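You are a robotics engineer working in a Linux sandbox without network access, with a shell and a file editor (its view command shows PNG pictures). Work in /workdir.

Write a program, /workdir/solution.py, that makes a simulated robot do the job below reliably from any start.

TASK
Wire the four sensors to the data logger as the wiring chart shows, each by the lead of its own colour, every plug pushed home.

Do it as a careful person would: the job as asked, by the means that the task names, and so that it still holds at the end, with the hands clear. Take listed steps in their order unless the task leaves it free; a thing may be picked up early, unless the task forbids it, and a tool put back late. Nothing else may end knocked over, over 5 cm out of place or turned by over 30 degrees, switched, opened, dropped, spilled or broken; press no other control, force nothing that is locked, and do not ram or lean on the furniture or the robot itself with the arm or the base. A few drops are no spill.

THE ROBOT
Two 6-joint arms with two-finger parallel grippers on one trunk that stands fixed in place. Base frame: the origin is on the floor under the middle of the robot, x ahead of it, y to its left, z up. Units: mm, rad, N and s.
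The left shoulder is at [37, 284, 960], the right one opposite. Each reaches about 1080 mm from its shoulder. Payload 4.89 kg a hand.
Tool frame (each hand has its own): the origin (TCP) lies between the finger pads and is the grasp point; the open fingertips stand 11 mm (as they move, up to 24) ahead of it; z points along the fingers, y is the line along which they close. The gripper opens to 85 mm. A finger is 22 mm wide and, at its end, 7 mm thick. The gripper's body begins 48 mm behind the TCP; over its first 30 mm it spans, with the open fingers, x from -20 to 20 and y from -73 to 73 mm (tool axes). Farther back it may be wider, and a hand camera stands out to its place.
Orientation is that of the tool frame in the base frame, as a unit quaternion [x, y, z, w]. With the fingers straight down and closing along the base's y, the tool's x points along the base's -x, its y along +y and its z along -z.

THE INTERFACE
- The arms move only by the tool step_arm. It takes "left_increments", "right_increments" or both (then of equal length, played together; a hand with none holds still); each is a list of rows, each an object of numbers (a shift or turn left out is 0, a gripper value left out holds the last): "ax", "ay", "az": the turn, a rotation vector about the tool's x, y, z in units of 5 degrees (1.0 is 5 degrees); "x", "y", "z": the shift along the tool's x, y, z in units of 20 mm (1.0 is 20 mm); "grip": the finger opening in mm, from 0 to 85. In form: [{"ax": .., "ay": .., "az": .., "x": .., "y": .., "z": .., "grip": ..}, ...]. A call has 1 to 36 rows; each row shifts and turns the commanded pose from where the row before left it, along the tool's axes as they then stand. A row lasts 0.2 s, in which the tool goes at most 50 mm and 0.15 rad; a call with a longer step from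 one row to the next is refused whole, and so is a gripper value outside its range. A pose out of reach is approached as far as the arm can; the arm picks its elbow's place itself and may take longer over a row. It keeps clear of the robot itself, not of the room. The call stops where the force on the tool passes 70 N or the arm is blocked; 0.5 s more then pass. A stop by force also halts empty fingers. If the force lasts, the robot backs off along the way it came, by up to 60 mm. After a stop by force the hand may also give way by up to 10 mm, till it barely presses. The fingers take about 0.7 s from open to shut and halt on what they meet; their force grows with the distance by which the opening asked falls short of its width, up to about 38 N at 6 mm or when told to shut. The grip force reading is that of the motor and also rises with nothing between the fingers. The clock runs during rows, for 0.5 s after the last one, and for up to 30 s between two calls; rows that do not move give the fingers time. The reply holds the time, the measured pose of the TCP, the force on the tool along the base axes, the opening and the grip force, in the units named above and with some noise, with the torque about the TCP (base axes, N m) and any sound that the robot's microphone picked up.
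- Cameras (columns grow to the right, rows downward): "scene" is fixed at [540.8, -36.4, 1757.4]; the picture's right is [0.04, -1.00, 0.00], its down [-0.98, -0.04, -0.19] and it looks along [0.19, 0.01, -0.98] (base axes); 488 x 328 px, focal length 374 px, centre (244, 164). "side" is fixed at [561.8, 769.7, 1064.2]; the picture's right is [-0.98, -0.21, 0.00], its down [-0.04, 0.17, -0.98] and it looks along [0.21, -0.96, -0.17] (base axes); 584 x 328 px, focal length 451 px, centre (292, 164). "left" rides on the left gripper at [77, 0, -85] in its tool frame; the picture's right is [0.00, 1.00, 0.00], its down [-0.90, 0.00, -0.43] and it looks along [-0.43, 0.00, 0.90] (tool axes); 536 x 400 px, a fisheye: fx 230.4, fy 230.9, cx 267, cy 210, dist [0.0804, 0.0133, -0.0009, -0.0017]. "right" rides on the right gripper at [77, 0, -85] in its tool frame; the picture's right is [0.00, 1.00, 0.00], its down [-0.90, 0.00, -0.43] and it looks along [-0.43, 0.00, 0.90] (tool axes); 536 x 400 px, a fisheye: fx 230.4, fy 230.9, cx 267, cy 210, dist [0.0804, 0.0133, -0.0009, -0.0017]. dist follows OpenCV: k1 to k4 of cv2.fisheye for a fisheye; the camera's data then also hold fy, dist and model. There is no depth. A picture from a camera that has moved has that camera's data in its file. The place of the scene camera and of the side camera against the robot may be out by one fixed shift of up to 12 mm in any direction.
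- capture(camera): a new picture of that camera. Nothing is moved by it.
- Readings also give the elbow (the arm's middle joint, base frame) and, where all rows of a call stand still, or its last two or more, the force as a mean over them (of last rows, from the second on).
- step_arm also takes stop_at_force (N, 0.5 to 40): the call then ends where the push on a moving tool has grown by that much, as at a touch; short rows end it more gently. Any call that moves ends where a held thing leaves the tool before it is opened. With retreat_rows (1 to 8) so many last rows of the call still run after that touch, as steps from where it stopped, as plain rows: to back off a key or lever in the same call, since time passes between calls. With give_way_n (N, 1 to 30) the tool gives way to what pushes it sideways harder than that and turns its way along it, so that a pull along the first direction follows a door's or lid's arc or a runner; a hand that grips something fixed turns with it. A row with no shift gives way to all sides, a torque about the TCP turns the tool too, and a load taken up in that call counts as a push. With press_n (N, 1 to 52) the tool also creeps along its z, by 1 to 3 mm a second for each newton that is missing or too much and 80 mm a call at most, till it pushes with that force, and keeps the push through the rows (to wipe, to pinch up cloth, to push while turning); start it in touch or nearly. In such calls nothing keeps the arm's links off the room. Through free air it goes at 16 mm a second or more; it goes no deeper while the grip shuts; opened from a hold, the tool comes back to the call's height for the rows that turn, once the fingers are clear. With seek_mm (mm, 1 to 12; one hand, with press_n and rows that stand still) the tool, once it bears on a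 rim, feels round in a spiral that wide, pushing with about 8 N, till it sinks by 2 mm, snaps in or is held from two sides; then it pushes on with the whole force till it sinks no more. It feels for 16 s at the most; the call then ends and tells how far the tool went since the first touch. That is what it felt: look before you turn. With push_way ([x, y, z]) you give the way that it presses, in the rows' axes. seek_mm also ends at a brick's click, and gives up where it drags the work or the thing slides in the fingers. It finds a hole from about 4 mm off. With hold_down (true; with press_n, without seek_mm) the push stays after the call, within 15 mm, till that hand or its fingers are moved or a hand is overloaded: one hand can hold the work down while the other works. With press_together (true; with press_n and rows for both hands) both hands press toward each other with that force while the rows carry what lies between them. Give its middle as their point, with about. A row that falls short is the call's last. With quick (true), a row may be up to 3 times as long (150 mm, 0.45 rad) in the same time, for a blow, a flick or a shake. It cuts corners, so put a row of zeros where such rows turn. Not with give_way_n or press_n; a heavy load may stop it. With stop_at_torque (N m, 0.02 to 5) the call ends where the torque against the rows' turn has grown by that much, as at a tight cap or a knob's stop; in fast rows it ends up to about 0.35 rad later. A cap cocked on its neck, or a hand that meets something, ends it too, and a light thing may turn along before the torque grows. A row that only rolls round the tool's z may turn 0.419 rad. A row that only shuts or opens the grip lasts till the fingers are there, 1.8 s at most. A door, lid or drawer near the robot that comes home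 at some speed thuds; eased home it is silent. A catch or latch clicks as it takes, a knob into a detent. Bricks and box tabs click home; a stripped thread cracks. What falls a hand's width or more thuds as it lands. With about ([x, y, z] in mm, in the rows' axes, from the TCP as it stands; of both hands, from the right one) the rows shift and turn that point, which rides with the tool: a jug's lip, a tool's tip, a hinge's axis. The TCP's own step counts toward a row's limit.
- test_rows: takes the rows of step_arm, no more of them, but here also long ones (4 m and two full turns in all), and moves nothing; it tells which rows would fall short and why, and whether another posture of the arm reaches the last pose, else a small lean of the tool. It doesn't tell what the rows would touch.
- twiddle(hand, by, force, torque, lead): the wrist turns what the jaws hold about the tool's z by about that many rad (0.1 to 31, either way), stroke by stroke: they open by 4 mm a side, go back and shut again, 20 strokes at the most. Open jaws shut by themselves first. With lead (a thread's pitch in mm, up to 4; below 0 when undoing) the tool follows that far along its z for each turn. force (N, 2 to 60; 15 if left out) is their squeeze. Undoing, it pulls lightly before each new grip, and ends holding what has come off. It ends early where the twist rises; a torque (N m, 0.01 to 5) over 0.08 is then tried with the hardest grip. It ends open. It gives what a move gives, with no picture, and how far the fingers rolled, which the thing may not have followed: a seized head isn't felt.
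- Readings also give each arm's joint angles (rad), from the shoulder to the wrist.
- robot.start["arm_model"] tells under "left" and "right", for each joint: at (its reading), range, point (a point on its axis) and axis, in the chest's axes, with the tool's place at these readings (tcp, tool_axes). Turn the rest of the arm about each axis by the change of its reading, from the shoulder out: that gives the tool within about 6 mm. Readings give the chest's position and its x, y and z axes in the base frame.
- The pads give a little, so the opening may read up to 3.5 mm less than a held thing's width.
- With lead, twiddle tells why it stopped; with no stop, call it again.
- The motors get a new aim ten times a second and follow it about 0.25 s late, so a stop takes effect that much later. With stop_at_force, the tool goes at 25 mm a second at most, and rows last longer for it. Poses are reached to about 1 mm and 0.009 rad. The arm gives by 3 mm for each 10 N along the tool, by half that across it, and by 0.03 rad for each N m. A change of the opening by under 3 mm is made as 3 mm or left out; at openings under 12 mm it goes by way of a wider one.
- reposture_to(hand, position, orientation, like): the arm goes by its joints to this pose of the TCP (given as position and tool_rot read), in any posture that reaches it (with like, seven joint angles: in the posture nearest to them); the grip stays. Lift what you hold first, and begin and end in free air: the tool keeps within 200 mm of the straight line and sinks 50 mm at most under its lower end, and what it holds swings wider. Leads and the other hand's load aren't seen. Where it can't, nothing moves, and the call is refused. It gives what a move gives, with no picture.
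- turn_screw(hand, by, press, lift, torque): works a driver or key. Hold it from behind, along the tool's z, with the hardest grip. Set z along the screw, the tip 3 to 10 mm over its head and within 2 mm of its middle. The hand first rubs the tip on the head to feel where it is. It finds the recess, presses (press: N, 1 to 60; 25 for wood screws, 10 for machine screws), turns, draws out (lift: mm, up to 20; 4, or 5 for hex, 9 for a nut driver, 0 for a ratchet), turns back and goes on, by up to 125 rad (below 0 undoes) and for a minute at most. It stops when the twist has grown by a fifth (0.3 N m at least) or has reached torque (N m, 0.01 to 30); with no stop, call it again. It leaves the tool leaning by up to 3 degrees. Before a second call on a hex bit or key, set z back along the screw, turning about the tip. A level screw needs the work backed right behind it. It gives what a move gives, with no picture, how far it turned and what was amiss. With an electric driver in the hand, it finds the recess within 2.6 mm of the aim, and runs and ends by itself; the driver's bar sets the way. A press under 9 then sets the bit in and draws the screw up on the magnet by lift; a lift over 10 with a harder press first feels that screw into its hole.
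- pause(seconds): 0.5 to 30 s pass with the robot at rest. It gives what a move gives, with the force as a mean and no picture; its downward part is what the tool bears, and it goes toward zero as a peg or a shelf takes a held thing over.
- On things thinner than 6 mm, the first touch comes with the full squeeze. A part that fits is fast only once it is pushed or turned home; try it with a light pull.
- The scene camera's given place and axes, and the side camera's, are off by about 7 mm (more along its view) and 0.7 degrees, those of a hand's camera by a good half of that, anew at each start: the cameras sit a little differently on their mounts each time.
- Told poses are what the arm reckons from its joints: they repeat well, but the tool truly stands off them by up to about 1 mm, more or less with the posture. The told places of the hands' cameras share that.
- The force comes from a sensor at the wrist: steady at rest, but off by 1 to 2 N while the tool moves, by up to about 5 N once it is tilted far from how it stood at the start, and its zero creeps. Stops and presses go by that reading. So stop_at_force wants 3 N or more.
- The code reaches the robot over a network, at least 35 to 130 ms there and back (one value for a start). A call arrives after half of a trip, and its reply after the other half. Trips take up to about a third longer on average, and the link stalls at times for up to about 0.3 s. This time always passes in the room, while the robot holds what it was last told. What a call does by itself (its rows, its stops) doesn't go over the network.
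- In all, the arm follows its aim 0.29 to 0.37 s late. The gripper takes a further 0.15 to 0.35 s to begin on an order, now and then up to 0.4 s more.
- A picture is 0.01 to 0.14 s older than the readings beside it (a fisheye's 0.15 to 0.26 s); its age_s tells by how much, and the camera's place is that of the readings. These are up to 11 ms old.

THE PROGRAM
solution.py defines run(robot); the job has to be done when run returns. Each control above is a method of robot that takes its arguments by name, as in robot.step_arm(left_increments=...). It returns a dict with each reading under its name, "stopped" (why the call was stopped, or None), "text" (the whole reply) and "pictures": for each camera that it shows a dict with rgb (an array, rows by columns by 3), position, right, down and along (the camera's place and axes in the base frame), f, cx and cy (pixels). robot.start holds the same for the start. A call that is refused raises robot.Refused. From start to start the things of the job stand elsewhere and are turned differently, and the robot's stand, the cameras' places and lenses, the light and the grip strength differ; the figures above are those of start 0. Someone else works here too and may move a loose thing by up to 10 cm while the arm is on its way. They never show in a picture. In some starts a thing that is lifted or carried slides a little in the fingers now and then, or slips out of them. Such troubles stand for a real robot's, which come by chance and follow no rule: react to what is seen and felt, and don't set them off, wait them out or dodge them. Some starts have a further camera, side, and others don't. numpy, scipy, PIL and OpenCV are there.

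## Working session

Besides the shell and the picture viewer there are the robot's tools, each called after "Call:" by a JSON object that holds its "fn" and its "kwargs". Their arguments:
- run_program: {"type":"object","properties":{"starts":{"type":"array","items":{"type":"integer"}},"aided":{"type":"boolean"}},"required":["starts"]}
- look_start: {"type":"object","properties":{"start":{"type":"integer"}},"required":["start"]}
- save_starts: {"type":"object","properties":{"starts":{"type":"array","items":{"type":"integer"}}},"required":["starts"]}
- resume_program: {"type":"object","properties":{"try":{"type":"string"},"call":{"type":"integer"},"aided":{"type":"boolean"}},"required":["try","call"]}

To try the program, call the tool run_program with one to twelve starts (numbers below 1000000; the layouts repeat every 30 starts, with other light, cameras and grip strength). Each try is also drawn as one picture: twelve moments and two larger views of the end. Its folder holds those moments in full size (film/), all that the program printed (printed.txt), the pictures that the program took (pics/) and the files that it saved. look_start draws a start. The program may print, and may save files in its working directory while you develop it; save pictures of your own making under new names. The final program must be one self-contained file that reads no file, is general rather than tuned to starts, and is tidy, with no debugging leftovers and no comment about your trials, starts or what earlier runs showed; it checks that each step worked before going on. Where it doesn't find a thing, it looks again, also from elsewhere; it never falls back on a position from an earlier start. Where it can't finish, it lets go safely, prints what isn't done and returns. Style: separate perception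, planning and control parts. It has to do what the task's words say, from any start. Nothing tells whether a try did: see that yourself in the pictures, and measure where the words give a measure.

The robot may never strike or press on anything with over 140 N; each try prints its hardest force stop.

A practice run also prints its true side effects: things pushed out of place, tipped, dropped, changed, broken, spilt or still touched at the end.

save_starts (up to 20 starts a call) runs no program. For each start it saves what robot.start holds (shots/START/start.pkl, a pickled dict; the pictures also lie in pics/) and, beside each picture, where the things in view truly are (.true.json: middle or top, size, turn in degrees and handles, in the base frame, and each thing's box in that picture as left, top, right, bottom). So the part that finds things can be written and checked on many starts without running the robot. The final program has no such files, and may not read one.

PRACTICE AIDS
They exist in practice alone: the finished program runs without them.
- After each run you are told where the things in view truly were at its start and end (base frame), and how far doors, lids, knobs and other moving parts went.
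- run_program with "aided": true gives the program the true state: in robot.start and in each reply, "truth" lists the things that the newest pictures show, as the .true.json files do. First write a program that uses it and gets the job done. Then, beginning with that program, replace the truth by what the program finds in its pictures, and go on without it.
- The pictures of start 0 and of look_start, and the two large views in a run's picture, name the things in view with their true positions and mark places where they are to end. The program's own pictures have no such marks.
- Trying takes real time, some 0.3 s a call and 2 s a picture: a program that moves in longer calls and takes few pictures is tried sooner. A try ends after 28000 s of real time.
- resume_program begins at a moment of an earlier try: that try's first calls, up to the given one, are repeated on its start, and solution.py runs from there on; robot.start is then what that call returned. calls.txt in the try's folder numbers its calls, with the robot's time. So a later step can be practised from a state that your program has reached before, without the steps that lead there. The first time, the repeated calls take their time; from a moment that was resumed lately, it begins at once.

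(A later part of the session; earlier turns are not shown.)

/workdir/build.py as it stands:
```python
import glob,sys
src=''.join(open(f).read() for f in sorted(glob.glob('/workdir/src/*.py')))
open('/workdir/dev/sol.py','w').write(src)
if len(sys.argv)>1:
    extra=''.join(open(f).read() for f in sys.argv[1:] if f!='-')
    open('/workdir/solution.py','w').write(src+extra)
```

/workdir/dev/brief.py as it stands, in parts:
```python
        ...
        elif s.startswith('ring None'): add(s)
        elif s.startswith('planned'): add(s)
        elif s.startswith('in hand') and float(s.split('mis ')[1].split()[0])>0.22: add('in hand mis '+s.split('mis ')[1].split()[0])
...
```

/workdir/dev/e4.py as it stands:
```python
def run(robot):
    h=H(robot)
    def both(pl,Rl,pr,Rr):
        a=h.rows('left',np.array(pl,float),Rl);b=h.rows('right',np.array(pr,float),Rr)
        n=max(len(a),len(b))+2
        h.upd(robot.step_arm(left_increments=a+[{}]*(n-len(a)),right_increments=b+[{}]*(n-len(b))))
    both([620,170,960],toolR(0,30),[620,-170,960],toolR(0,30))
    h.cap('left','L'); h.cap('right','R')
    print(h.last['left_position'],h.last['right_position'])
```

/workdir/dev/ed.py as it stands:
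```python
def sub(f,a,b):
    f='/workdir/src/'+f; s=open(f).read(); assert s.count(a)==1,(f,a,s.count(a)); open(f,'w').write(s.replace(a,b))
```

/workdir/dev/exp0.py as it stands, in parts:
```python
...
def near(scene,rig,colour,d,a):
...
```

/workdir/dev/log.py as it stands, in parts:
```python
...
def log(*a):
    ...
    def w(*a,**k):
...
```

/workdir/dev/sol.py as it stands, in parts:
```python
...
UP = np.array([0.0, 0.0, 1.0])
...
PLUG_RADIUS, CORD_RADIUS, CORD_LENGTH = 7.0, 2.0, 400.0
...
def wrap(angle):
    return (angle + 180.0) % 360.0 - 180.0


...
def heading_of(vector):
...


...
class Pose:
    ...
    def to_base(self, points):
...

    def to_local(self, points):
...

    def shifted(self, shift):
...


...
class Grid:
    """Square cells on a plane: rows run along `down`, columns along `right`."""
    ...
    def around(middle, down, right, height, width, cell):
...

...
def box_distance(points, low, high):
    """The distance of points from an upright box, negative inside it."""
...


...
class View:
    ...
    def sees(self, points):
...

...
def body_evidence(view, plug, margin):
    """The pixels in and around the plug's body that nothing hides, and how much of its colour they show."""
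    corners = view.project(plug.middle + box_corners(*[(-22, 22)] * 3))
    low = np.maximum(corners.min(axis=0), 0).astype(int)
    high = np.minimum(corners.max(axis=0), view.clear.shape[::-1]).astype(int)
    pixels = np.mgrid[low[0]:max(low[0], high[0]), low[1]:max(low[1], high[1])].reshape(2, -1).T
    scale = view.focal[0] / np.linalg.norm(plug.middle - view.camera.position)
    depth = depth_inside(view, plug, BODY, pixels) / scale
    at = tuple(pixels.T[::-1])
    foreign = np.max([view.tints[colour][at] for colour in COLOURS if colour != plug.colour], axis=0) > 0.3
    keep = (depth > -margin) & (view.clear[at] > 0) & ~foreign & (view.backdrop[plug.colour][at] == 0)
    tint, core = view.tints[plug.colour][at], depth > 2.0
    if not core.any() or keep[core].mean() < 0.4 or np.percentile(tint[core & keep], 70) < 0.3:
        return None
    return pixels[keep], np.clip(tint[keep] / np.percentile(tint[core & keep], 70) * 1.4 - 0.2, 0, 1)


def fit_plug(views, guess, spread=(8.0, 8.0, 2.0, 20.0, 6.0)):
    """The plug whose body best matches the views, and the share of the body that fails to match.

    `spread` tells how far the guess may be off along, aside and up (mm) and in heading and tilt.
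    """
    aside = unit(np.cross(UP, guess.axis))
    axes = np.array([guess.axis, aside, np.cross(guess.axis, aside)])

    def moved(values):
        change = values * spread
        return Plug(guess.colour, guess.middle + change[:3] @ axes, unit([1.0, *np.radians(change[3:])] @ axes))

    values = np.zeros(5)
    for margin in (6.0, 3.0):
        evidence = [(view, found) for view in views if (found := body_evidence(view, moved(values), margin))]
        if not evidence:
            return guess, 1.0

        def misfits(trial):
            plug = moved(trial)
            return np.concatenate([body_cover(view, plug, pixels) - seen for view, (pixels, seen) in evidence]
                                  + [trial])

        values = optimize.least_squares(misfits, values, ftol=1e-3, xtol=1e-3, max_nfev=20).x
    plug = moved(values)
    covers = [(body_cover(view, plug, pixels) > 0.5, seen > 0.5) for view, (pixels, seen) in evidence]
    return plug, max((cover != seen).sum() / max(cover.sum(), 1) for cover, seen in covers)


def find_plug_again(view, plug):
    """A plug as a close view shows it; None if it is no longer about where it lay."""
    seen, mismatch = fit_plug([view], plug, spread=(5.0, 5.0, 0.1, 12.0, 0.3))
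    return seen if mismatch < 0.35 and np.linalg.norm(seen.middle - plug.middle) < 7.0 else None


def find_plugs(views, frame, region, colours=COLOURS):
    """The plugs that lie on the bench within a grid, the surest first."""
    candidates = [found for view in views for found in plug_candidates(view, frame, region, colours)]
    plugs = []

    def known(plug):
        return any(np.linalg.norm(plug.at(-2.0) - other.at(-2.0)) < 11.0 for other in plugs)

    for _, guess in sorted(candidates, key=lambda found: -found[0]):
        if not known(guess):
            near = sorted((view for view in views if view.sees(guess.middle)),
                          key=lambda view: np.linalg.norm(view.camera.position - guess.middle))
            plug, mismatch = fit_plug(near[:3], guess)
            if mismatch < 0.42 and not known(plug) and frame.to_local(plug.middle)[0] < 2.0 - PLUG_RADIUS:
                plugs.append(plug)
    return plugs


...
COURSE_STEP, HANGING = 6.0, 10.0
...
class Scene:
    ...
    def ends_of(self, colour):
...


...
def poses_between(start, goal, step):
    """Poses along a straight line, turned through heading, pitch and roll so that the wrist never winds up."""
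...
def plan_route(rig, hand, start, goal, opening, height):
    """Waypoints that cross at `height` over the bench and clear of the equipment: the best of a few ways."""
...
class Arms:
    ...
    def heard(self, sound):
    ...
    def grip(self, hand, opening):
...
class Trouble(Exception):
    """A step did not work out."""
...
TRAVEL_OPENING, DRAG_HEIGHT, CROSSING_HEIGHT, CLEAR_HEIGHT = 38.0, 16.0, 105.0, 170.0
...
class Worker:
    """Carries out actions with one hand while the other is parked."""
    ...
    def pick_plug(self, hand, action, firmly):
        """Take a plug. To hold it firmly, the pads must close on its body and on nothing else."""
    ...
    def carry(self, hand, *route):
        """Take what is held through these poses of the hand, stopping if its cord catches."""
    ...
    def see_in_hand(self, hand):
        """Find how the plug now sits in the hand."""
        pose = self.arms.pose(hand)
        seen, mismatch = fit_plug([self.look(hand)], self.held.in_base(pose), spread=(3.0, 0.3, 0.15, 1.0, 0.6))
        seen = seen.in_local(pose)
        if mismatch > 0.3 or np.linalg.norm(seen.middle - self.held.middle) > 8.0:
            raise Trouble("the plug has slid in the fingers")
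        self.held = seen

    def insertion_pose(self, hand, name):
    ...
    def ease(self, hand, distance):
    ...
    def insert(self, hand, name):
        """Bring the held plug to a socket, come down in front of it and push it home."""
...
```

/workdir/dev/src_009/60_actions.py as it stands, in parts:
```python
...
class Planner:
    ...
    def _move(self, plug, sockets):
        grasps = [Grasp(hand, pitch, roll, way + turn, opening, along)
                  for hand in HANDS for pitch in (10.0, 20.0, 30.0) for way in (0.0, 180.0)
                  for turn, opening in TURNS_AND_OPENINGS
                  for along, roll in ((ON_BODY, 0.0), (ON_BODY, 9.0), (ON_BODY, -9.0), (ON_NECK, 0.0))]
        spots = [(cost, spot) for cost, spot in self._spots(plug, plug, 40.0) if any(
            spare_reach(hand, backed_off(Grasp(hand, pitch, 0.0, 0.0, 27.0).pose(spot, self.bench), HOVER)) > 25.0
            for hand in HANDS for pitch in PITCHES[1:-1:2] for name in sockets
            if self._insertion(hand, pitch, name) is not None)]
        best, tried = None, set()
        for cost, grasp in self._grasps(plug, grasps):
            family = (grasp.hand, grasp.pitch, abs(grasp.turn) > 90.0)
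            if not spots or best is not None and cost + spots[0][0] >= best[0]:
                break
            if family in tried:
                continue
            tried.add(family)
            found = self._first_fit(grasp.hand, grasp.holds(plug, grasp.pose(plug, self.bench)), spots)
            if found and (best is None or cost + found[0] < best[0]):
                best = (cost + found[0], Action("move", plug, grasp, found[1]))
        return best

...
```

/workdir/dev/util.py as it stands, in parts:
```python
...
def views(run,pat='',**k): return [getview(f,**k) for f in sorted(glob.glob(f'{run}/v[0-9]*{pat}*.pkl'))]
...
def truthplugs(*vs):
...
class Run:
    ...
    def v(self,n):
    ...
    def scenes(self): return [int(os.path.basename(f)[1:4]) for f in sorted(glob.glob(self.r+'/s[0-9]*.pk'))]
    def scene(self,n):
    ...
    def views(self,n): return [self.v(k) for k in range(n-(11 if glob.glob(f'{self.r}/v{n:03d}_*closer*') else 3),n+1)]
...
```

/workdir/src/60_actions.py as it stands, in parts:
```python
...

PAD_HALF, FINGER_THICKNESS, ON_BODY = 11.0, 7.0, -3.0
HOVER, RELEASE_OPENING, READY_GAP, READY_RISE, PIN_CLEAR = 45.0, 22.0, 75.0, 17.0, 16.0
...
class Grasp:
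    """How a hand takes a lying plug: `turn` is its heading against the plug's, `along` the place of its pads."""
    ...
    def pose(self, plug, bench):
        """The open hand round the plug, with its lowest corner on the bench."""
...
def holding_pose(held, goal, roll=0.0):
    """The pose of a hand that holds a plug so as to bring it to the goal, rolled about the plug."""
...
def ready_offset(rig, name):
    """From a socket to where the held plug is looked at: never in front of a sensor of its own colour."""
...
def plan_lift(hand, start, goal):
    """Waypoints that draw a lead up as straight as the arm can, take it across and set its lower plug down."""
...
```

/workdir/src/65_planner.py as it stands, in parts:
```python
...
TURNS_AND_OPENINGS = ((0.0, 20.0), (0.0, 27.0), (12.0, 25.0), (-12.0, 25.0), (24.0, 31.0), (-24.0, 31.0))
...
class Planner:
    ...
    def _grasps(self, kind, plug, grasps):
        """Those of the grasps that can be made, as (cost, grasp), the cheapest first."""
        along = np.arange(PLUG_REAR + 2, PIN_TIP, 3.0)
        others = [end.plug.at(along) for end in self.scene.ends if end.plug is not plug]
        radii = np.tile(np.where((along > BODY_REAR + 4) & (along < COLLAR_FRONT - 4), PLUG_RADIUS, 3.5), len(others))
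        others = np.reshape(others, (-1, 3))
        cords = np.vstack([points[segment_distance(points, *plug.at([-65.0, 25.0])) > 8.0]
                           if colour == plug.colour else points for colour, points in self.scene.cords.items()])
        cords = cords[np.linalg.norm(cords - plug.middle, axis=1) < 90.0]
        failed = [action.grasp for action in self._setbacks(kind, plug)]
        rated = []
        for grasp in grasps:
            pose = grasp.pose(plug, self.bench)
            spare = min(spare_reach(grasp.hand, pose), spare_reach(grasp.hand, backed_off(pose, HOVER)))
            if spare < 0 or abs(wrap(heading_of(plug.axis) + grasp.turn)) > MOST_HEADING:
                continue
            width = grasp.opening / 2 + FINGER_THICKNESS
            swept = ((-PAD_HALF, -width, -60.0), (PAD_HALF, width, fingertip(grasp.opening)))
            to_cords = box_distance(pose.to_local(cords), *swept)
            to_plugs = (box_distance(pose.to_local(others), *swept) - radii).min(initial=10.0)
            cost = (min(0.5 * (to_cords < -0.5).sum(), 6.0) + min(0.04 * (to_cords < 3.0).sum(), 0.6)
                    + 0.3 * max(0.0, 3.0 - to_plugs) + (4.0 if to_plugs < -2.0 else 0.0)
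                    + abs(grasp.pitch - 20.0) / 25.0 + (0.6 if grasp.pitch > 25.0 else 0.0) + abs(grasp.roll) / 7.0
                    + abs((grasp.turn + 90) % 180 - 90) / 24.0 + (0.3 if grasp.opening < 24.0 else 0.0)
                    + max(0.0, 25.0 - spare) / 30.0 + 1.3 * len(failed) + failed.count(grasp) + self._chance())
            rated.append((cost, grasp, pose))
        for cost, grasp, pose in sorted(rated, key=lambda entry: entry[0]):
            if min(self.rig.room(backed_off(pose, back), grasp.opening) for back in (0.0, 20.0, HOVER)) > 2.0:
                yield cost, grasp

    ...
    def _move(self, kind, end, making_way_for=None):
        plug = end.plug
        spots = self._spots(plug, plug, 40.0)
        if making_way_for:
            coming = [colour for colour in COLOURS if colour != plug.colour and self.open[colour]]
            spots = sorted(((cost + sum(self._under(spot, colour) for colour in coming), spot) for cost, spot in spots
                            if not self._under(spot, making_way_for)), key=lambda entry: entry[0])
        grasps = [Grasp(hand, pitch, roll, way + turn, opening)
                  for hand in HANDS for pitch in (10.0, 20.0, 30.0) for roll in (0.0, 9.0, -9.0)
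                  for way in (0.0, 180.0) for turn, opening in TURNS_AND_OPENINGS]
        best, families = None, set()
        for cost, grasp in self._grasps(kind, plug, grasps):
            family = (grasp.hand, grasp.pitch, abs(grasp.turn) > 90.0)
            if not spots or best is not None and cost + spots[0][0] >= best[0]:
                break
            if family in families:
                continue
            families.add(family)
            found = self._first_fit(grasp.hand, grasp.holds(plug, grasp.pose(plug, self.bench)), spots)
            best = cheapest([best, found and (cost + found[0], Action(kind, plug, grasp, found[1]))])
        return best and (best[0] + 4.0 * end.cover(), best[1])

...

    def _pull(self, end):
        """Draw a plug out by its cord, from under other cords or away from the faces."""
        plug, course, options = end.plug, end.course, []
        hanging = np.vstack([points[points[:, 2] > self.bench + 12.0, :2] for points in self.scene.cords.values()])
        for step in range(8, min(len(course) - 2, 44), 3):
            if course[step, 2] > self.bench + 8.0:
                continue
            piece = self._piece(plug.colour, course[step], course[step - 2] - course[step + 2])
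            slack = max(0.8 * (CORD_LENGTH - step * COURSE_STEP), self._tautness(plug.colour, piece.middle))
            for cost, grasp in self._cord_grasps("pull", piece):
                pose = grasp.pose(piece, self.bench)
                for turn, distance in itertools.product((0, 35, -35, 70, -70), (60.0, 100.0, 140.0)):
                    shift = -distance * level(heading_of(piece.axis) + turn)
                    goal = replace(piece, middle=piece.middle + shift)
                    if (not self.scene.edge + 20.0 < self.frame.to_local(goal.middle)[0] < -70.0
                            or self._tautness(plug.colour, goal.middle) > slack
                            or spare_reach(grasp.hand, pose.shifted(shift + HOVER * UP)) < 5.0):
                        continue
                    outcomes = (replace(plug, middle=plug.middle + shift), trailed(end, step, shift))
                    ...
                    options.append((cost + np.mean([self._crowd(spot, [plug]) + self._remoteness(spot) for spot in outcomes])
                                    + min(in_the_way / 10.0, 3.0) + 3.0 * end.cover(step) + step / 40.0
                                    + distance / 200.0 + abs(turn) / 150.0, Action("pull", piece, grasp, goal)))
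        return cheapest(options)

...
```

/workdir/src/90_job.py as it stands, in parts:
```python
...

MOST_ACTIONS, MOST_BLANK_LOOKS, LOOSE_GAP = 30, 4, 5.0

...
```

```bash
cd /workdir; cp -r src dev/src_014; python3 - <<'E'
import sys; sys.path.insert(0,'dev')
from ed import sub
sub('45_leads.py','''    if not core.any() or keep[core].mean() < 0.4 or np.percentile(tint[core & keep], 70) < 0.3:
        return None
    return pixels[keep], np.clip(tint[keep] / np.percentile(tint[core & keep], 70) * 1.4 - 0.2, 0, 1)
''','''    if not core.any() or keep[core].mean() < 0.4:
        return None
    full = max(np.percentile(tint[core & keep], 70), 0.4)
    return pixels[keep], np.clip(tint[keep] / full * 1.4 - 0.2, 0, 1)
''')
sub('45_leads.py','''    `spread` tells how far the guess may be off along, aside and up (mm) and in heading and tilt.
''','''    `spread` tells how far the guess may be off along, aside and up (mm) and in heading and tilt.
    Colour beside the body counts half as a mismatch, since the lead's other plug may lie there.
''')
sub('45_leads.py','''    return plug, max((cover != seen).sum() / max(cover.sum(), 1) for cover, seen in covers)
''','''    return plug, np.median([((cover & ~seen).sum() + 0.5 * (seen & ~cover).sum()) / max(cover.sum(), 1)
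                            for cover, seen in covers])
''')
sub('45_leads.py','''            near = sorted((view for view in views if view.sees(guess.middle)),
                          key=lambda view: np.linalg.norm(view.camera.position - guess.middle))
            plug, mismatch = fit_plug(near[:3], guess)
            if mismatch < 0.42 and''','''            plug, mismatch = fit_plug(nearest_views(views, guess.middle)[:3], guess)
            if mismatch < 0.33 and''')
sub('45_leads.py','''def find_plugs(views''','''def nearest_views(views, point):
    """The views that show a point, the nearest first, without those that are too far off to add anything."""
    def distance(view):
        return np.linalg.norm(view.camera.position - point)

    showing = sorted((view for view in views if view.sees(point)), key=distance)
    return [view for view in showing if distance(view) < distance(showing[0]) + 110.0]


def find_plugs(views''')
sub('45_leads.py','mismatch < 0.35 and','mismatch < 0.33 and')
sub('80_worker.py','mismatch > 0.3 or','mismatch > 0.25 or')
E
python3 build.py
cat > dev/evalplugs.py <<'E'
from util import *
import sol
from multiprocessing import Pool
cv2.setNumThreads(1)
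def one(a):
    r,n=a; R=Run(r); sc,rig=R.scene(n); vs=R.views(n)[:4]; fr=R.fr
    reg=Grid.around(fr.to_base([-120,0,0]),-fr.axes[:,0],-fr.axes[:,1],300,830,1.0)
    rec=[]; f0=sol.fit_plug
    def f(*a,**k):
        o=f0(*a,**k); rec.append(o); return o
    sol.fit_plug=f; ps=sol.find_plugs(vs,fr,reg); sol.fit_plug=f0
    tr=[(c,p) for c,p,t in truthplugs(*vs) if p[2]<770]
    good=[];bad=[];miss=[]
    for q,m in rec:
        d=min([np.linalg.norm(q.middle-p) for c,p in tr if c==q.colour]+[99]); acc=any(q is p for p in ps)
        if acc and d<6: good.append((m,d))
        elif d>12 and fr.to_local(q.middle)[0]<-5: bad.append((m,acc,q.colour,fr.to_local(q.middle).round()))
        elif acc: bad.append((m,acc,'off %.0f'%d,fr.to_local(q.middle).round()))
    for c,p in tr:
        if not any(q.colour==c and np.linalg.norm(q.middle-p)<6 for q in ps): miss.append((c,fr.to_local(p).round()))
    return r[-12:],n,good,bad,miss
jobs=[(r,n) for name in sys.argv[1:] for r in sorted(glob.glob(f'/workdir/runs/*{name}')) for n in Run(r).scenes()]
with Pool(2) as P: res=P.map(one,jobs,4)
G=np.array([g for x in res for g in x[2]]); B=np.array([b[0] for x in res for b in x[3]])
print(len(jobs),'scenes; good',len(G),'mis pct',np.percentile(G[:,0],[50,90,99,100]),'err',np.percentile(G[:,1],[50,90,99,100]),'bad',len(B),np.sort(B)[:12])
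for r,n,g,b,m in res:
    if m or any(x[1] for x in b): print(r,n,'miss',m,'phantom',[x for x in b if x[1]])
E
time OMP_NUM_THREADS=1 OPENBLAS_NUM_THREADS=1 python3 dev/evalplugs.py '012_*' '013_*' '014_*'
```

```text
Still running in the background as job /tmp/bash_jobs.1000/c6548aeb7f11 (pid 5533).
```

```bash
cat /tmp/bash_jobs.1000/c6548aeb7f11/stdout /tmp/bash_jobs.1000/c6548aeb7f11/stderr
```

```text
258 scenes; good 1005 mis pct [0.05 0.09 0.19 0.21] err [1.29 2.13 3.31 4.48] bad 2684 [0.11 0.14 0.25 0.27 0.28 0.29 0.34 0.35 0.35 0.37 0.38 0.38]
012_start161 51 miss [] phantom [(np.float64(0.28444444444444444), True, 'red', array([-248., -279.,    8.]))]
013_start167 82 miss [] phantom [(np.float64(0.14414414414414414), True, 'red', array([ -6., 181.,   8.]))]
013_start170 60 miss [] phantom [(np.float64(0.10515873015873016), True, 'blue', array([-149., -148.,    7.]))]
014_start172 67 miss [] phantom [(np.float64(0.2696335078534031), True, 'red', array([-273., -136.,    8.]))]
014_start175 69 miss [] phantom [(np.float64(0.2878787878787879), True, 'yellow', array([-120.,   86.,   17.]))]
014_start176 76 miss [] phantom [(np.float64(0.24793388429752067), True, 'yellow', array([-119.,   82.,   15.]))]

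real	12m45.823s
user	24m31.715s
sys	0m35.019s
```

```bash
cd /workdir; python3 - <<'E'
import sys; sys.path.insert(0,'dev')
from ed import sub
sub('45_leads.py','if mismatch < 0.33 and not known','if mismatch < 0.25 and not known')
E
python3 build.py; grep "v60\] scene" runs/013_start170/log.txt
cat > dev/evalhover.py <<'E'
from util import *
import re
out=[]
for name in sys.argv[1:]:
  for r in sorted(glob.glob(f'/workdir/runs/*{name}')):
    R=Run(r)
    for m in re.finditer(r'v(\d+)\] ACTION (wire|move|clear) (\w)\[([^\]]*)\]',open(r+'/log.txt').read()):
        n=int(m.group(1)); sc,rig=R.scene(n); loc=np.array(m.group(4).split(),float)
        p=min(sc.plugs,key=lambda p:np.linalg.norm(R.fr.to_local(p.middle)-loc)); v=R.v(n+1)
        q,mis=fit_plug([v],p,spread=(5.0,5.0,0.1,12.0,0.3))
        tr=[x for c,x,t in truthplugs(v) if c==p.colour]
        if not tr: continue
        t=min(tr,key=lambda x:np.linalg.norm(x-q.middle)); side=np.cross(UP,q.axis)
        tw=min([np.linalg.norm(o.middle-p.middle) for o in sc.plugs if o is not p and o.colour==p.colour]+[999])
        out.append((mis,(q.middle-t)@q.axis,(q.middle-t)@side))
        if mis>0.12 or tw<26: print(r[-12:],n,'mis %.2f'%mis,'twin %.0f'%tw,'err along/side %.1f %.1f'%out[-1][1:],'survey err %.1f %.1f'%((p.middle-t)@q.axis,(p.middle-t)@side),'dh %.0f'%wrap(heading_of(q.axis)-heading_of(p.axis)))
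o=np.array(out); print(len(o),np.percentile(o[:,0],[50,90,99,100]),o[:,1:].mean(0),o[:,1:].std(0))
E
python3 dev/evalhover.py '012_*' '013_*' '014_*'
```

```text
[ 586.7 v60] scene (8s) calls 220 y[-174.1  233.5    7. ] h50 r[-179.6  -95.4    7. ] h48 X[5] r[-138.4 -144.3    7. ] h49 X[0] filled [3, 'green', 6, 'blue', 1] 
012_start157 62 mis 0.19 twin 15 err along/side 1.5 -0.5 survey err 0.0 -1.3 dh 6
012_start158 48 mis 0.11 twin 26 err along/side -0.4 1.0 survey err 0.2 1.2 dh -0
013_start163 48 mis 0.11 twin 25 err along/side 0.9 -1.2 survey err -0.2 -1.6 dh 0
013_start163 88 mis 0.22 twin 21 err along/side -3.5 -3.8 survey err -1.6 -1.7 dh -5
013_start163 106 mis 0.08 twin 20 err along/side 2.3 -0.9 survey err -0.9 -1.1 dh 1
013_start163 111 mis 0.07 twin 20 err along/side 1.4 -1.6 survey err -0.5 -1.9 dh 2
013_start163 116 mis 0.05 twin 21 err along/side 2.9 -1.0 survey err -0.8 -1.3 dh 2
013_start163 121 mis 0.07 twin 23 err along/side 1.4 -1.4 survey err 0.0 -1.9 dh 0
013_start163 126 mis 0.16 twin 24 err along/side -1.9 -2.7 survey err -2.3 -2.1 dh -1
014_start172 62 mis 0.12 twin 21 err along/side 0.9 0.2 survey err 0.4 0.2 dh -0
014_start173 72 mis 0.19 twin 13 err along/side 1.9 1.4 survey err 1.4 2.4 dh -8
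014_start179 62 mis 0.04 twin 24 err along/side -1.1 0.4 survey err -0.5 0.4 dh 1
014_start179 67 mis 0.03 twin 24 err along/side -0.7 0.4 survey err -0.5 0.6 dh 0
014_start179 72 mis 0.07 twin 24 err along/side 0.0 -0.1 survey err -0.4 -0.0 dh 0
225 [0.04 0.08 0.18 0.22] [0.28 0.17] [1.07 0.91]
```

```bash
cd /workdir; python3 - <<'E'
import sys; sys.path.insert(0,'dev')
from ed import sub
sub('60_actions.py','PAD_HALF, FINGER_THICKNESS, ON_BODY = 11.0, 7.0, -3.0','PAD_HALF, FINGER_THICKNESS, ON_BODY, ON_FRONT = 11.0, 7.0, -3.0, 9.0')
sub('65_planner.py','''        grasps = [Grasp(hand, pitch, roll, way + turn, opening)
                  for hand in HANDS for pitch in (10.0, 20.0, 30.0) for roll in (0.0, 9.0, -9.0)
                  for way in (0.0, 180.0) for turn, opening in TURNS_AND_OPENINGS]''','''        grasps = [Grasp(hand, pitch, roll, way + turn, opening, along)
                  for hand in HANDS for pitch in (10.0, 20.0, 30.0) for roll in (0.0, 9.0, -9.0)
                  for way in (0.0, 180.0) for turn, opening in TURNS_AND_OPENINGS for along in (ON_BODY, ON_FRONT)]''')
sub('65_planner.py','''                    + max(0.0, 25.0 - spare) / 30.0 + 1.3''','''                    + (0.7 if grasp.along == ON_FRONT else 0.0)
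                    + max(0.0, 25.0 - spare) / 30.0 + 1.3''')
sub('65_planner.py','''    def _pull(self, end):''','''    def _doubled(self, end, step):
        """Whether another part of the same cord runs so close to this step that the fingers would take both."""
        half_way = max(0, int(0.9 * CORD_LENGTH / COURSE_STEP) - step)
        parts = [other.course[:half_way] for other in self.scene.ends_of(end.plug.colour) if other is not end]
        return (np.linalg.norm(np.vstack([end.course[step + 6:], *parts]) - end.course[step], axis=1) < 16.0).any()

    def _pull(self, end):''')
sub('65_planner.py','''+ 3.0 * end.cover(step) + step / 40.0
''','''+ 3.0 * end.cover(step) + step / 40.0
                                    + 2.5 * self._doubled(end, step)
''')
sub('90_job.py','= 30, 4, 5.0','= 50, 4, 5.0')
E
python3 build.py; python3 dev/pl.py 013_start163:48 013_start163:53 013_start163:88 013_start163:106 012_start157:62 014_start173:72 014_start179:62 014_start172:62 014_start182:67
```

```text
013_start163:48 2.2s {'r': 9.9, 'y': 6.0} ('move', 'y[-51. 130.  10.] h33', ('left', 20.0, 0.0, 0.0, 20.0, 9.0), 'y[-100.  150.    7.] h60', None)
013_start163:53 2.8s {'r': 9.9, 'y': 6.0} ('wire', 'r[-167.  -16.    7.] h105', ('left', 20.0, 0.0, 0.0, 27.0, -3.0), 4, 'r[-106.  118.  467.] h-35')
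013_start163:88 1.1s {'y': 6.0} ('move', 'y[-119.  203.    7.] h42', ('left', 10.0, 0.0, 204.0, 31.0, 9.0), 'y[-150.  240.    7.] h90', None)
013_start163:106 1.0s {'y': 6.0} ('move', 'y[-124.   38.    7.] h10', ('left', 20.0, 9.0, 0.0, 27.0, -3.0), 'y[-175.  120.    7.] h90', None)
012_start157:62 1.2s {'r': 6.0} ('move', 'r[-152.  -70.    7.] h42', ('left', 30.0, -9.0, -24.0, 31.0, -3.0), 'r[-150.   -0.    7.] h90', None)
014_start173:72 1.4s {'b': 6.0} ('move', 'b[-130.    7.    7.] h-40', ('left', 30.0, 9.0, 24.0, 31.0, -3.0), 'b[-150.  -30.    7.] h-90', None)
014_start179:62 0.6s {'b': 6.0} ('wire', 'b[-182.  178.    7.] h-90', ('left', 25.0, 0.0, 0.0, 20.0, -3.0), 'blue', 'b[-91. -38. 467.] h-35')
014_start172:62 1.3s {'r': 6.0} ('move', 'r[-177.  -50.    7.] h51', ('left', 20.0, -9.0, 0.0, 27.0, -3.0), 'r[-100.   30.    7.] h60', None)
014_start182:67 1.3s {'b': 6.0} ('move', 'b[-88. -47.   7.] h-43', ('left', 20.0, 0.0, 0.0, 20.0, 9.0), 'b[-175.  -60.    7.] h-90', None)
```

```bash
cd /workdir; python3 - <<'E'
import sys; sys.path.insert(0,'dev')
from ed import sub
sub('65_planner.py','''(box_distance(pose.to_local(others), *swept) - radii).min(initial=10.0)''','''(box_distance(pose.to_local(others), *swept) - radii - FINGER_TAPER).min(initial=10.0)''')
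sub('60_actions.py','PAD_HALF, FINGER_THICKNESS, ON_BODY, ON_FRONT = 11.0, 7.0, -3.0, 9.0','PAD_HALF, FINGER_THICKNESS, FINGER_TAPER, ON_BODY, ON_FRONT = 11.0, 7.0, 1.5, -3.0, 9.0')
E
cat > dev/fault.py <<'E'

# ---- fault injection for testing the recovery steps (not part of the final program)
_FR=[None]; _PLAN=[]
def _fault(w,kinds):
    if _FR[0] is None:
        _FR[0]=np.random.default_rng(int(abs(w.arms.robot.start['left_position'][0])*1000)%100000)
        _PLAN.extend(_FR[0].permutation(FAULTS)[:NFAULT].tolist()); log('FAULTS',_PLAN)
    if _PLAN and _PLAN[0] in kinds and _FR[0].random()<0.75:
        k=_PLAN.pop(0); log('  FAULT',k); return k
FAULTS=['droptop','dropmid','dropcarry','dropready','partial','unplug','offset','offset']; NFAULT=4
_wire0=Worker.wire; _insert0=Worker.insert; _see0=Worker.see_in_hand; _push0=Worker.push_home; _seat0=Worker.seat
def _drop(w,hand):
    w.arms.grip(hand,24.0); w.arms.grip(hand,0.0); w.held=None; raise Trouble('injected drop')
def _wire(self,hand,action):
    self.pick_plug(hand, action, firmly=True)
    if action.aloft is not None:
        route=plan_lift(hand, self.arms.pose(hand), holding_pose(self.held, action.aloft))
        k=_fault(self,('droptop','dropmid'))
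        if k=='droptop': self.carry(hand,*route[:3]); _drop(self,hand)
        if k=='dropmid': self.carry(hand,route[0],poses_between(route[0],route[1],60.)[2]); _drop(self,hand)
        self.carry(hand,*route)
    k=_fault(self,('dropcarry','offset'))
    if k=='dropcarry':
        r=plan_route(self.rig,hand,self.arms.pose(hand),self.insertion_pose(hand,action.target).shifted(ready_offset(self.rig,action.target)),13.,CROSSING_HEIGHT)
        p=poses_between(r[0],r[1],20.); self.carry(hand,r[0],p[len(p)//2]); _drop(self,hand)
    if k=='offset':
        d=_FR[0].uniform(-1,1,3)*(5,0,4); log('   offset',d); self.held=replace(self.held,middle=self.held.middle+d)
    self.insert(hand, action.target)
def _see(self,hand):
    _see0(self,hand)
    if _fault(self,('dropready',)): _drop(self,hand)
def _push(self,hand):
    if not self.arms.heard('snap') and _fault(self,('partial',)):
        self.ease(hand,1.5); self.held=None; raise Trouble('injected partial')
    return _push0(self,hand)
def _seat(self,hand,name,clicked):
    _seat0(self,hand,name,clicked)
    if _fault(self,('unplug',)):
        self.ease(hand,35.0); self.arms.grip(hand,24.0)
Worker.wire=_wire; Worker.see_in_hand=_see; Worker.push_home=_push; Worker.seat=_seat
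E
sed -i "s/        elif s.startswith('planned'): add(s)/        elif s.startswith(('planned','FAULT ','offset')): add(s)/" dev/brief.py
python3 build.py dev/log.py dev/fault.py
```

```text
(no output)
```

Call:
{"fn": "run_program", "kwargs": {"starts": [183,186,190,194,197,203], "aided": true}}

```text
start 183: the program ran to its end; ended at 1233 s after 424 calls; force stops 0; side effects: none; picture: runs/015_start183/film.png
truly, at the start (base frame, mm): red lead middle [660.0, -127.0, 743.0]; red plug middle [659.0, -10.0, 747.0], turned -4.0 degrees; red plug middle [700.0, -17.0, 747.0], turned 170.0 degrees; yellow lead middle [821.0, 254.0, 743.0]; yellow plug middle [782.0, 145.0, 747.0], turned -14.0 degrees; yellow plug middle [822.0, 134.0, 747.0], turned 163.0 degrees; blue lead middle [709.0, 313.0, 743.0]; blue plug middle [668.0, 202.0, 747.0], turned -9.0 degrees; blue plug middle [709.0, 195.0, 747.0], turned 169.0 degrees; green lead middle [817.0, -114.0, 743.0]; green plug middle [766.0, -19.0, 747.0], turned -147.0 degrees; green plug middle [800.0, 5.0, 747.0], turned -146.0 degrees; sieve lid middle [710.0, 495.0, 754.0], turned -90.0 degrees; black sieve middle [825.0, 495.0, 756.0], turned -110.0 degrees; teal sieve middle [705.0, 610.0, 756.0], turned -98.0 degrees
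truly, at the end (base frame, mm): red lead middle [753.0, 147.0, 763.0]; red plug middle [835.0, 293.0, 785.0], turned -89.0 degrees; red plug middle [835.0, 8.0, 785.0], turned 89.0 degrees; yellow lead middle [726.0, 156.0, 756.0]; yellow plug middle [835.0, 110.0, 785.0], turned -91.0 degrees; yellow plug middle [835.0, 199.0, 785.0], turned -94.0 degrees; blue lead middle [724.0, -106.0, 761.0]; blue plug middle [835.0, -149.0, 785.0], turned 129.0 degrees; blue plug middle [835.0, -60.0, 785.0], turned 91.0 degrees; green lead middle [751.0, -95.0, 771.0]; green plug middle [835.0, 42.0, 785.0], turned 114.0 degrees; green plug middle [835.0, -243.0, 785.0], turned 90.0 degrees; sieve lid middle [710.0, 495.0, 754.0], turned -90.0 degrees; bleed cap middle [690.0, -535.0, 752.0], turned -90.0 degrees; sheathed clay specimen middle [710.0, -605.0, 778.0], turned -90.0 degrees; cell head middle [800.0, -450.0, 765.0], turned -90.0 degrees
All four sensors are wired.

start 186: the program ran to its end; ended at 3072 s after 1067 calls; force stops 0; side effects: none; picture: runs/015_start186/film.png
truly, at the start (base frame, mm): red lead middle [725.0, -161.0, 743.0]; red plug middle [658.0, -64.0, 747.0], turned 30.0 degrees; red plug middle [697.0, -47.0, 747.0], turned -157.0 degrees; yellow lead middle [755.0, 190.0, 743.0]; yellow plug middle [771.0, 75.0, 747.0], turned -52.0 degrees; yellow plug middle [814.0, 85.0, 747.0], turned -164.0 degrees; blue lead middle [753.0, 179.0, 746.0]; blue plug middle [675.0, 93.0, 747.0], turned 150.0 degrees; blue plug middle [710.0, 66.0, 747.0], turned 150.0 degrees; green lead middle [816.0, -150.0, 743.0]; green plug middle [769.0, -47.0, 747.0], turned -159.0 degrees; green plug middle [808.0, -31.0,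 747.0], turned -158.0 degrees; sieve lid middle [710.0, 495.0, 754.0], turned -90.0 degrees; black sieve middle [825.0, 495.0, 756.0], turned -110.0 degrees; cell head middle [800.0, -450.0, 765.0], turned -90.0 degrees; bleed cap middle [690.0, -535.0, 752.0], turned -90.0 degrees
truly, at the end (base frame, mm): red lead middle [750.0, 148.0, 770.0]; red plug middle [835.0, 292.0, 785.0], turned -87.0 degrees; red plug middle [835.0, 8.0, 785.0], turned 66.0 degrees; yellow lead middle [723.0, 149.0, 761.0]; yellow plug middle [835.0, 110.0, 785.0], turned 107.0 degrees; yellow plug middle [834.0, 199.0, 784.0], turned 99.0 degrees; blue lead middle [787.0, -196.0, 768.0]; blue plug middle [835.0, -61.0, 785.0], turned 92.0 degrees; blue plug middle [667.0, -316.0, 747.0], turned 110.0 degrees; green lead middle [753.0, -91.0, 765.0]; green plug middle [835.0, 41.0, 785.0], turned -64.0 degrees; green plug middle [835.0, -243.0, 785.0], turned 90.0 degrees; sieve lid middle [710.0, 495.0, 754.0], turned -90.0 degrees; bleed cap middle [690.0, -535.0, 752.0], turned -90.0 degrees; sheathed clay specimen middle [710.0, -605.0, 778.0], turned -90.0 degrees; cell head middle [800.0, -450.0, 765.0], turned -90.0 degrees
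All four sensors are wired.

start 190: the program ran to its end; ended at 1324 s after 486 calls; force stops 0; side effects: none; picture: runs/015_start190/film.png
truly, at the start (base frame, mm): red lead middle [729.0, -156.0, 743.0]; red plug middle [663.0, -59.0, 747.0], turned 30.0 degrees; red plug middle [702.0, -42.0, 747.0], turned -157.0 degrees; yellow lead middle [819.0, 189.0, 743.0]; yellow plug middle [786.0, 76.0, 747.0], turned -7.0 degrees; yellow plug middle [827.0, 71.0, 747.0], turned 153.0 degrees; blue lead middle [679.0, 180.0, 743.0]; blue plug middle [665.0, 64.0, 747.0], turned 5.0 degrees; blue plug middle [707.0, 66.0, 747.0], turned -178.0 degrees; green lead middle [808.0, -269.0, 743.0]; green plug middle [753.0, -172.0, 747.0], turned 30.0 degrees; green plug middle [790.0, -152.0, 747.0], turned -151.0 degrees
truly, at the end (base frame, mm): red lead middle [750.0, 100.0, 768.0]; red plug middle [834.0, 242.0, 784.0], turned -83.0 degrees; red plug middle [835.0, -42.0, 785.0], turned 89.0 degrees; yellow lead middle [724.0, 101.0, 759.0]; yellow plug middle [835.0, 60.0, 785.0], turned 99.0 degrees; yellow plug middle [835.0, 148.0, 784.0], turned 98.0 degrees; blue lead middle [719.0, -162.0, 750.0]; blue plug middle [824.0, -217.0, 747.0], turned -96.0 degrees; blue plug middle [834.0, -110.0, 784.0], turned 94.0 degrees; green lead middle [763.0, -151.0, 768.0]; green plug middle [835.0, -9.0, 785.0], turned -89.0 degrees; green plug middle [835.0, -293.0, 785.0], turned -90.0 degrees; sieve lid middle [710.0, 445.0, 754.0], turned -90.0 degrees; teal sieve middle [705.0, 560.0, 756.0], turned -98.0 degrees; bleed cap middle [690.0, -585.0, 752.0], turned -90.0 degrees; cell head middle [800.0, -500.0, 765.0], turned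 -90.0 degrees
All four sensors are wired.

start 194: the program ran to its end; ended at 1140 s after 416 calls; force stops 0; side effects: none; picture: runs/015_start194/film.png
truly, at the start (base frame, mm): red lead middle [678.0, -50.0, 741.0]; red plug middle [712.0, 63.0, 746.0], turned -28.0 degrees; red plug middle [749.0, 43.0, 746.0], turned -28.0 degrees; yellow lead middle [814.0, 263.0, 743.0]; yellow plug middle [821.0, 145.0, 747.0], turned 14.0 degrees; yellow plug middle [862.0, 155.0, 747.0], turned -175.0 degrees; blue lead middle [669.0, 294.0, 740.0]; blue plug middle [694.0, 178.0, 746.0], turned -156.0 degrees; blue plug middle [733.0, 195.0, 746.0], turned -156.0 degrees; green lead middle [764.0, -129.0, 743.0]; green plug middle [816.0, -24.0, 747.0], turned -22.0 degrees; green plug middle [850.0, -49.0, 747.0], turned 142.0 degrees; sieve lid middle [760.0, 545.0, 754.0], turned -90.0 degrees; black sieve middle [875.0, 545.0, 756.0], turned -110.0 degrees; teal sieve middle [755.0, 660.0, 756.0], turned -98.0 degrees; yellow sieve middle [868.0, 665.0, 756.0], turned -92.0 degrees
truly, at the end (base frame, mm): red lead middle [801.0, 201.0, 768.0]; red plug middle [885.0, 342.0, 785.0], turned -89.0 degrees; red plug middle [885.0, 58.0, 786.0], turned 94.0 degrees; yellow lead middle [774.0, 202.0, 759.0]; yellow plug middle [885.0, 160.0, 785.0], turned -127.0 degrees; yellow plug middle [885.0, 248.0, 784.0], turned 100.0 degrees; blue lead middle [783.0, -62.0, 762.0]; blue plug middle [885.0, -11.0, 785.0], turned -90.0 degrees; blue plug middle [885.0, -99.0, 785.0], turned 107.0 degrees; green lead middle [804.0, -52.0, 762.0]; green plug middle [884.0, 91.0, 785.0], turned -89.0 degrees; green plug middle [885.0,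 -193.0, 785.0], turned -90.0 degrees; bleed cap middle [740.0, -485.0, 752.0], turned -90.0 degrees; sheathed clay specimen middle [760.0, -555.0, 778.0], turned -90.0 degrees; sieve lid middle [760.0, 545.0, 754.0], turned -90.0 degrees; cell head middle [850.0, -400.0, 765.0], turned -90.0 degrees
All four sensors are wired.

start 197: the program ran to its end; ended at 1290 s after 430 calls; force stops 0; side effects: none; picture: runs/015_start197/film.png
truly, at the start (base frame, mm): red lead middle [704.0, -169.0, 743.0]; red plug middle [714.0, -51.0, 747.0], turned -9.0 degrees; red plug middle [755.0, -63.0, 747.0], turned 164.0 degrees; yellow lead middle [865.0, 301.0, 743.0]; yellow plug middle [807.0, 206.0, 747.0], turned -34.0 degrees; yellow plug middle [842.0, 182.0, 747.0], turned -34.0 degrees; blue lead middle [761.0, 281.0, 743.0]; blue plug middle [708.0, 175.0, 747.0], turned -15.0 degrees; blue plug middle [748.0, 164.0, 747.0], turned 162.0 degrees; green lead middle [855.0, -45.0, 743.0]; green plug middle [831.0, 70.0, 747.0], turned 16.0 degrees; green plug middle [873.0, 71.0, 747.0], turned -180.0 degrees
truly, at the end (base frame, mm): red lead middle [810.0, 202.0, 770.0]; red plug middle [885.0, 58.0, 785.0], turned 17.0 degrees; red plug middle [885.0, 343.0, 785.0], turned 88.0 degrees; yellow lead middle [776.0, 184.0, 762.0]; yellow plug middle [885.0, 160.0, 785.0], turned 90.0 degrees; yellow plug middle [885.0, 249.0, 785.0], turned 90.0 degrees; blue lead middle [776.0, -46.0, 772.0]; blue plug middle [884.0, -99.0, 784.0], turned -91.0 degrees; blue plug middle [885.0, -10.0, 785.0], turned -90.0 degrees; green lead middle [803.0, -50.0, 762.0]; green plug middle [884.0, 91.0, 785.0], turned -89.0 degrees; green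 plug middle [885.0, -193.0, 785.0], turned 87.0 degrees; bleed cap middle [740.0, -485.0, 752.0], turned -90.0 degrees; sheathed clay specimen middle [760.0, -555.0, 778.0], turned -90.0 degrees; sieve lid middle [760.0, 545.0, 754.0], turned -90.0 degrees; cell head middle [850.0, -400.0, 765.0], turned -90.0 degrees
All four sensors are wired.

start 203: the program ran to its end; ended at 1068 s after 376 calls; force stops 0; side effects: none; picture: runs/015_start203/film.png
truly, at the start (base frame, mm): red lead middle [618.0, -255.0, 740.0]; red plug middle [653.0, -143.0, 746.0], turned -29.0 degrees; red plug middle [690.0, -163.0, 746.0], turned -30.0 degrees; yellow lead middle [705.0, 217.0, 743.0]; yellow plug middle [754.0, 110.0, 747.0], turned 35.0 degrees; yellow plug middle [789.0, 133.0, 747.0], turned -154.0 degrees; blue lead middle [653.0, 72.0, 743.0]; blue plug middle [696.0, -37.0, 747.0], turned 36.0 degrees; blue plug middle [732.0, -15.0, 747.0], turned -149.0 degrees; green lead middle [772.0, -279.0, 743.0]; green plug middle [770.0, -161.0, 747.0], turned 6.0 degrees; green plug middle [812.0, -168.0, 747.0], turned 170.0 degrees
truly, at the end (base frame, mm): red lead middle [753.0, 100.0, 776.0]; red plug middle [835.0, -42.0, 785.0], turned -87.0 degrees; red plug middle [835.0, 243.0, 785.0], turned 93.0 degrees; yellow lead middle [723.0, 106.0, 761.0]; yellow plug middle [835.0, 60.0, 785.0], turned -89.0 degrees; yellow plug middle [835.0, 149.0, 785.0], turned 88.0 degrees; blue lead middle [732.0, -149.0, 762.0]; blue plug middle [835.0, -110.0, 785.0], turned 90.0 degrees; blue plug middle [835.0, -199.0, 785.0], turned 92.0 degrees; green lead middle [754.0, -149.0, 762.0]; green plug middle [835.0, -9.0, 785.0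], turned 75.0 degrees; green plug middle [834.0, -293.0, 785.0], turned 91.0 degrees; sieve lid middle [710.0, 445.0, 754.0], turned -90.0 degrees; teal sieve middle [705.0, 560.0, 756.0], turned -98.0 degrees; bleed cap middle [690.0, -585.0, 752.0], turned -90.0 degrees; cell head middle [800.0, -500.0, 765.0], turned -90.0 degrees
All four sensors are wired.
```

```bash
cd /workdir; python3 dev/brief.py -a '015_start190'; python3 dev/brief.py '015_start183' '015_start194' '015_start197' '015_start203'
```

```text
== 015_start190 10 actions 1297.3 s
  v20 wire g[-59 -126] h118 (R,15,-6,-12,25) green aloft g[-121 -192] FAULT droptop HEARD  thud !! injected drop
  v25 wire b[-143 91] h-86 (R,20,0,0,27) 6 aloft b[-91 -240] FAULT offset offset [-2.3 -0. -1.5]
  v32 wire b[-154 -264] h-49 (R,20,0,0,27) blue FAULT offset offset [-1.1 0. -2.3] probe FAULT unplug HEARD  pop <gap blue -174.0 None> closer
  v47 wire y[-65 101] h-91 (L,20,0,0,27) 1 aloft y[-106 220] <gap blue -174.0 None> closer
  v62 wire y[-166 248] h60 (L,20,0,0,27) yellow <gap blue -174.0 None> closer
  v77 wire g[-171 -213] h-0 (R,20,0,0,27) 3 aloft g[-106 -178] <gap blue -174.0 None> closer
  v92 wire g[-147 -226 11] h-102 t-20 (R,20,0,0,27) green ring None <gap blue -174.0 None> closer
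  v107 wire r[-162 -23] h113 (L,20,0,0,20) red aloft r[-106 72] raised 5.2 !! the fingers came down on something <gap blue -174.0 None> closer
  v120 wire r[-186 -33] h115 (L,20,0,0,20) red aloft r[-106 72] {stop withdraw} <gap blue -174.0 None> closer
  v135 wire r[-166 55] h-59 (L,20,0,0,27) 4 <gap blue -174.0 None> closer
== 015_start183 12 actions 1215.5 s
  v34 wire y[-68 120] h-104 (L,15,0,0,20) 1 aloft y[-91 220] FAULT dropcarry HEARD  thud !! injected drop
  v39 wire y[-106 138] h46 (L,20,0,0,27) 1 aloft y[-91 220] FAULT unplug HEARD  pop <gap yellow 85.0 None> <gap yellow 85.0 None> closer
  v54 wire y[-44 89 9] h4 t-8 (L,20,0,0,27) 1 aloft y[-91 220] FAULT dropmid HEARD  thud !! injected drop
  v73 wire r[-190 -34] h79 (L,20,0,0,27) red aloft r[-91 72] FAULT partial !! injected partial <gap red 268.0 4.5> <gap red 268.0 4.5> closer
  v88 reseat r[-19 268 45] h-0 (L,20,0,0,22) red 
== 015_start194 12 actions 1125.4 s
  v20 wire g[-83 -98] h53 (R,25,0,0,27) 3 aloft g[-76 -118] FAULT partial !! injected partial <gap green 17.0 5.0> <gap green 17.0 4.5> closer
  v35 reseat g[-19 17 45] h-0 (L,20,0,0,22) 3  FAULT unplug HEARD  pop <gap green 17.0 None> <gap green 17.0 None> closer
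  v54 wire g[-139 -157] h-48 (R,20,0,0,27) green FAULT dropready !! injected drop
  v60 wire g[-94 -241] h-61 (R,20,0,0,27) green FAULT offset offset [ 4.9 -0. 2.1] !! the plug has slid in the fingers
== 015_start197 15 actions 1273.8 s
  v20 wire g[-69 -5] h91 (R,25,0,-12,25) 3 aloft g[-46 -158] FAULT dropcarry HEARD  thud !! injected drop
  v32 wire g[-116 -174 9] h-42 t-13 (R,20,0,0,27) green ring None
  v39 clear y[-93 130] h-123 (L,20,0,0,27) y[-125 30] h-90 
  v58 wire b[-191 100] h-107 (L,25,0,0,27) blue aloft b[-91 -78] FAULT droptop HEARD  thud !! injected drop
  v77 wire b[-161 -106 9] h53 t-7 (L,30,0,24,31) blue aloft b[-91 -38] !! the socket can't be reached with this hold
  v83 wire b[-96 -267] h-56 (R,20,0,0,27) 6 aloft b[-91 -220] FAULT dropmid HEARD  thud !! injected drop
  v88 wire b[-53 -217 10] h-6 t-16 (L,25,0,0,27) blue aloft b[-91 -38] !! the lead is not where it was
  v93 wire b[-141 -6] h60 (L,20,0,0,27) 6 aloft b[-106 150] FAULT dropready !! injected drop
== 015_start203 11 actions 1050.9 s
  v22 wire y[-95 134] h-56 (L,20,0,0,27) 1 aloft y[-106 220] FAULT dropcarry HEARD  thud !! injected drop
  v34 wire g[-115 -161] h-39 (R,20,0,0,27) green FAULT partial !! injected partial closer
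  v49 reseat g[-16 -268 44] h-0 (R,20,0,0,22) green 
  v60 wire y[-159 257] h52 (L,20,0,0,27) yellow FAULT offset offset [ 4.7 0. -0.3]
  v67 wire r[-159 -137] h60 (R,20,0,0,27) 4 aloft r[-106 -152] FAULT dropmid HEARD  thud !! injected drop
```

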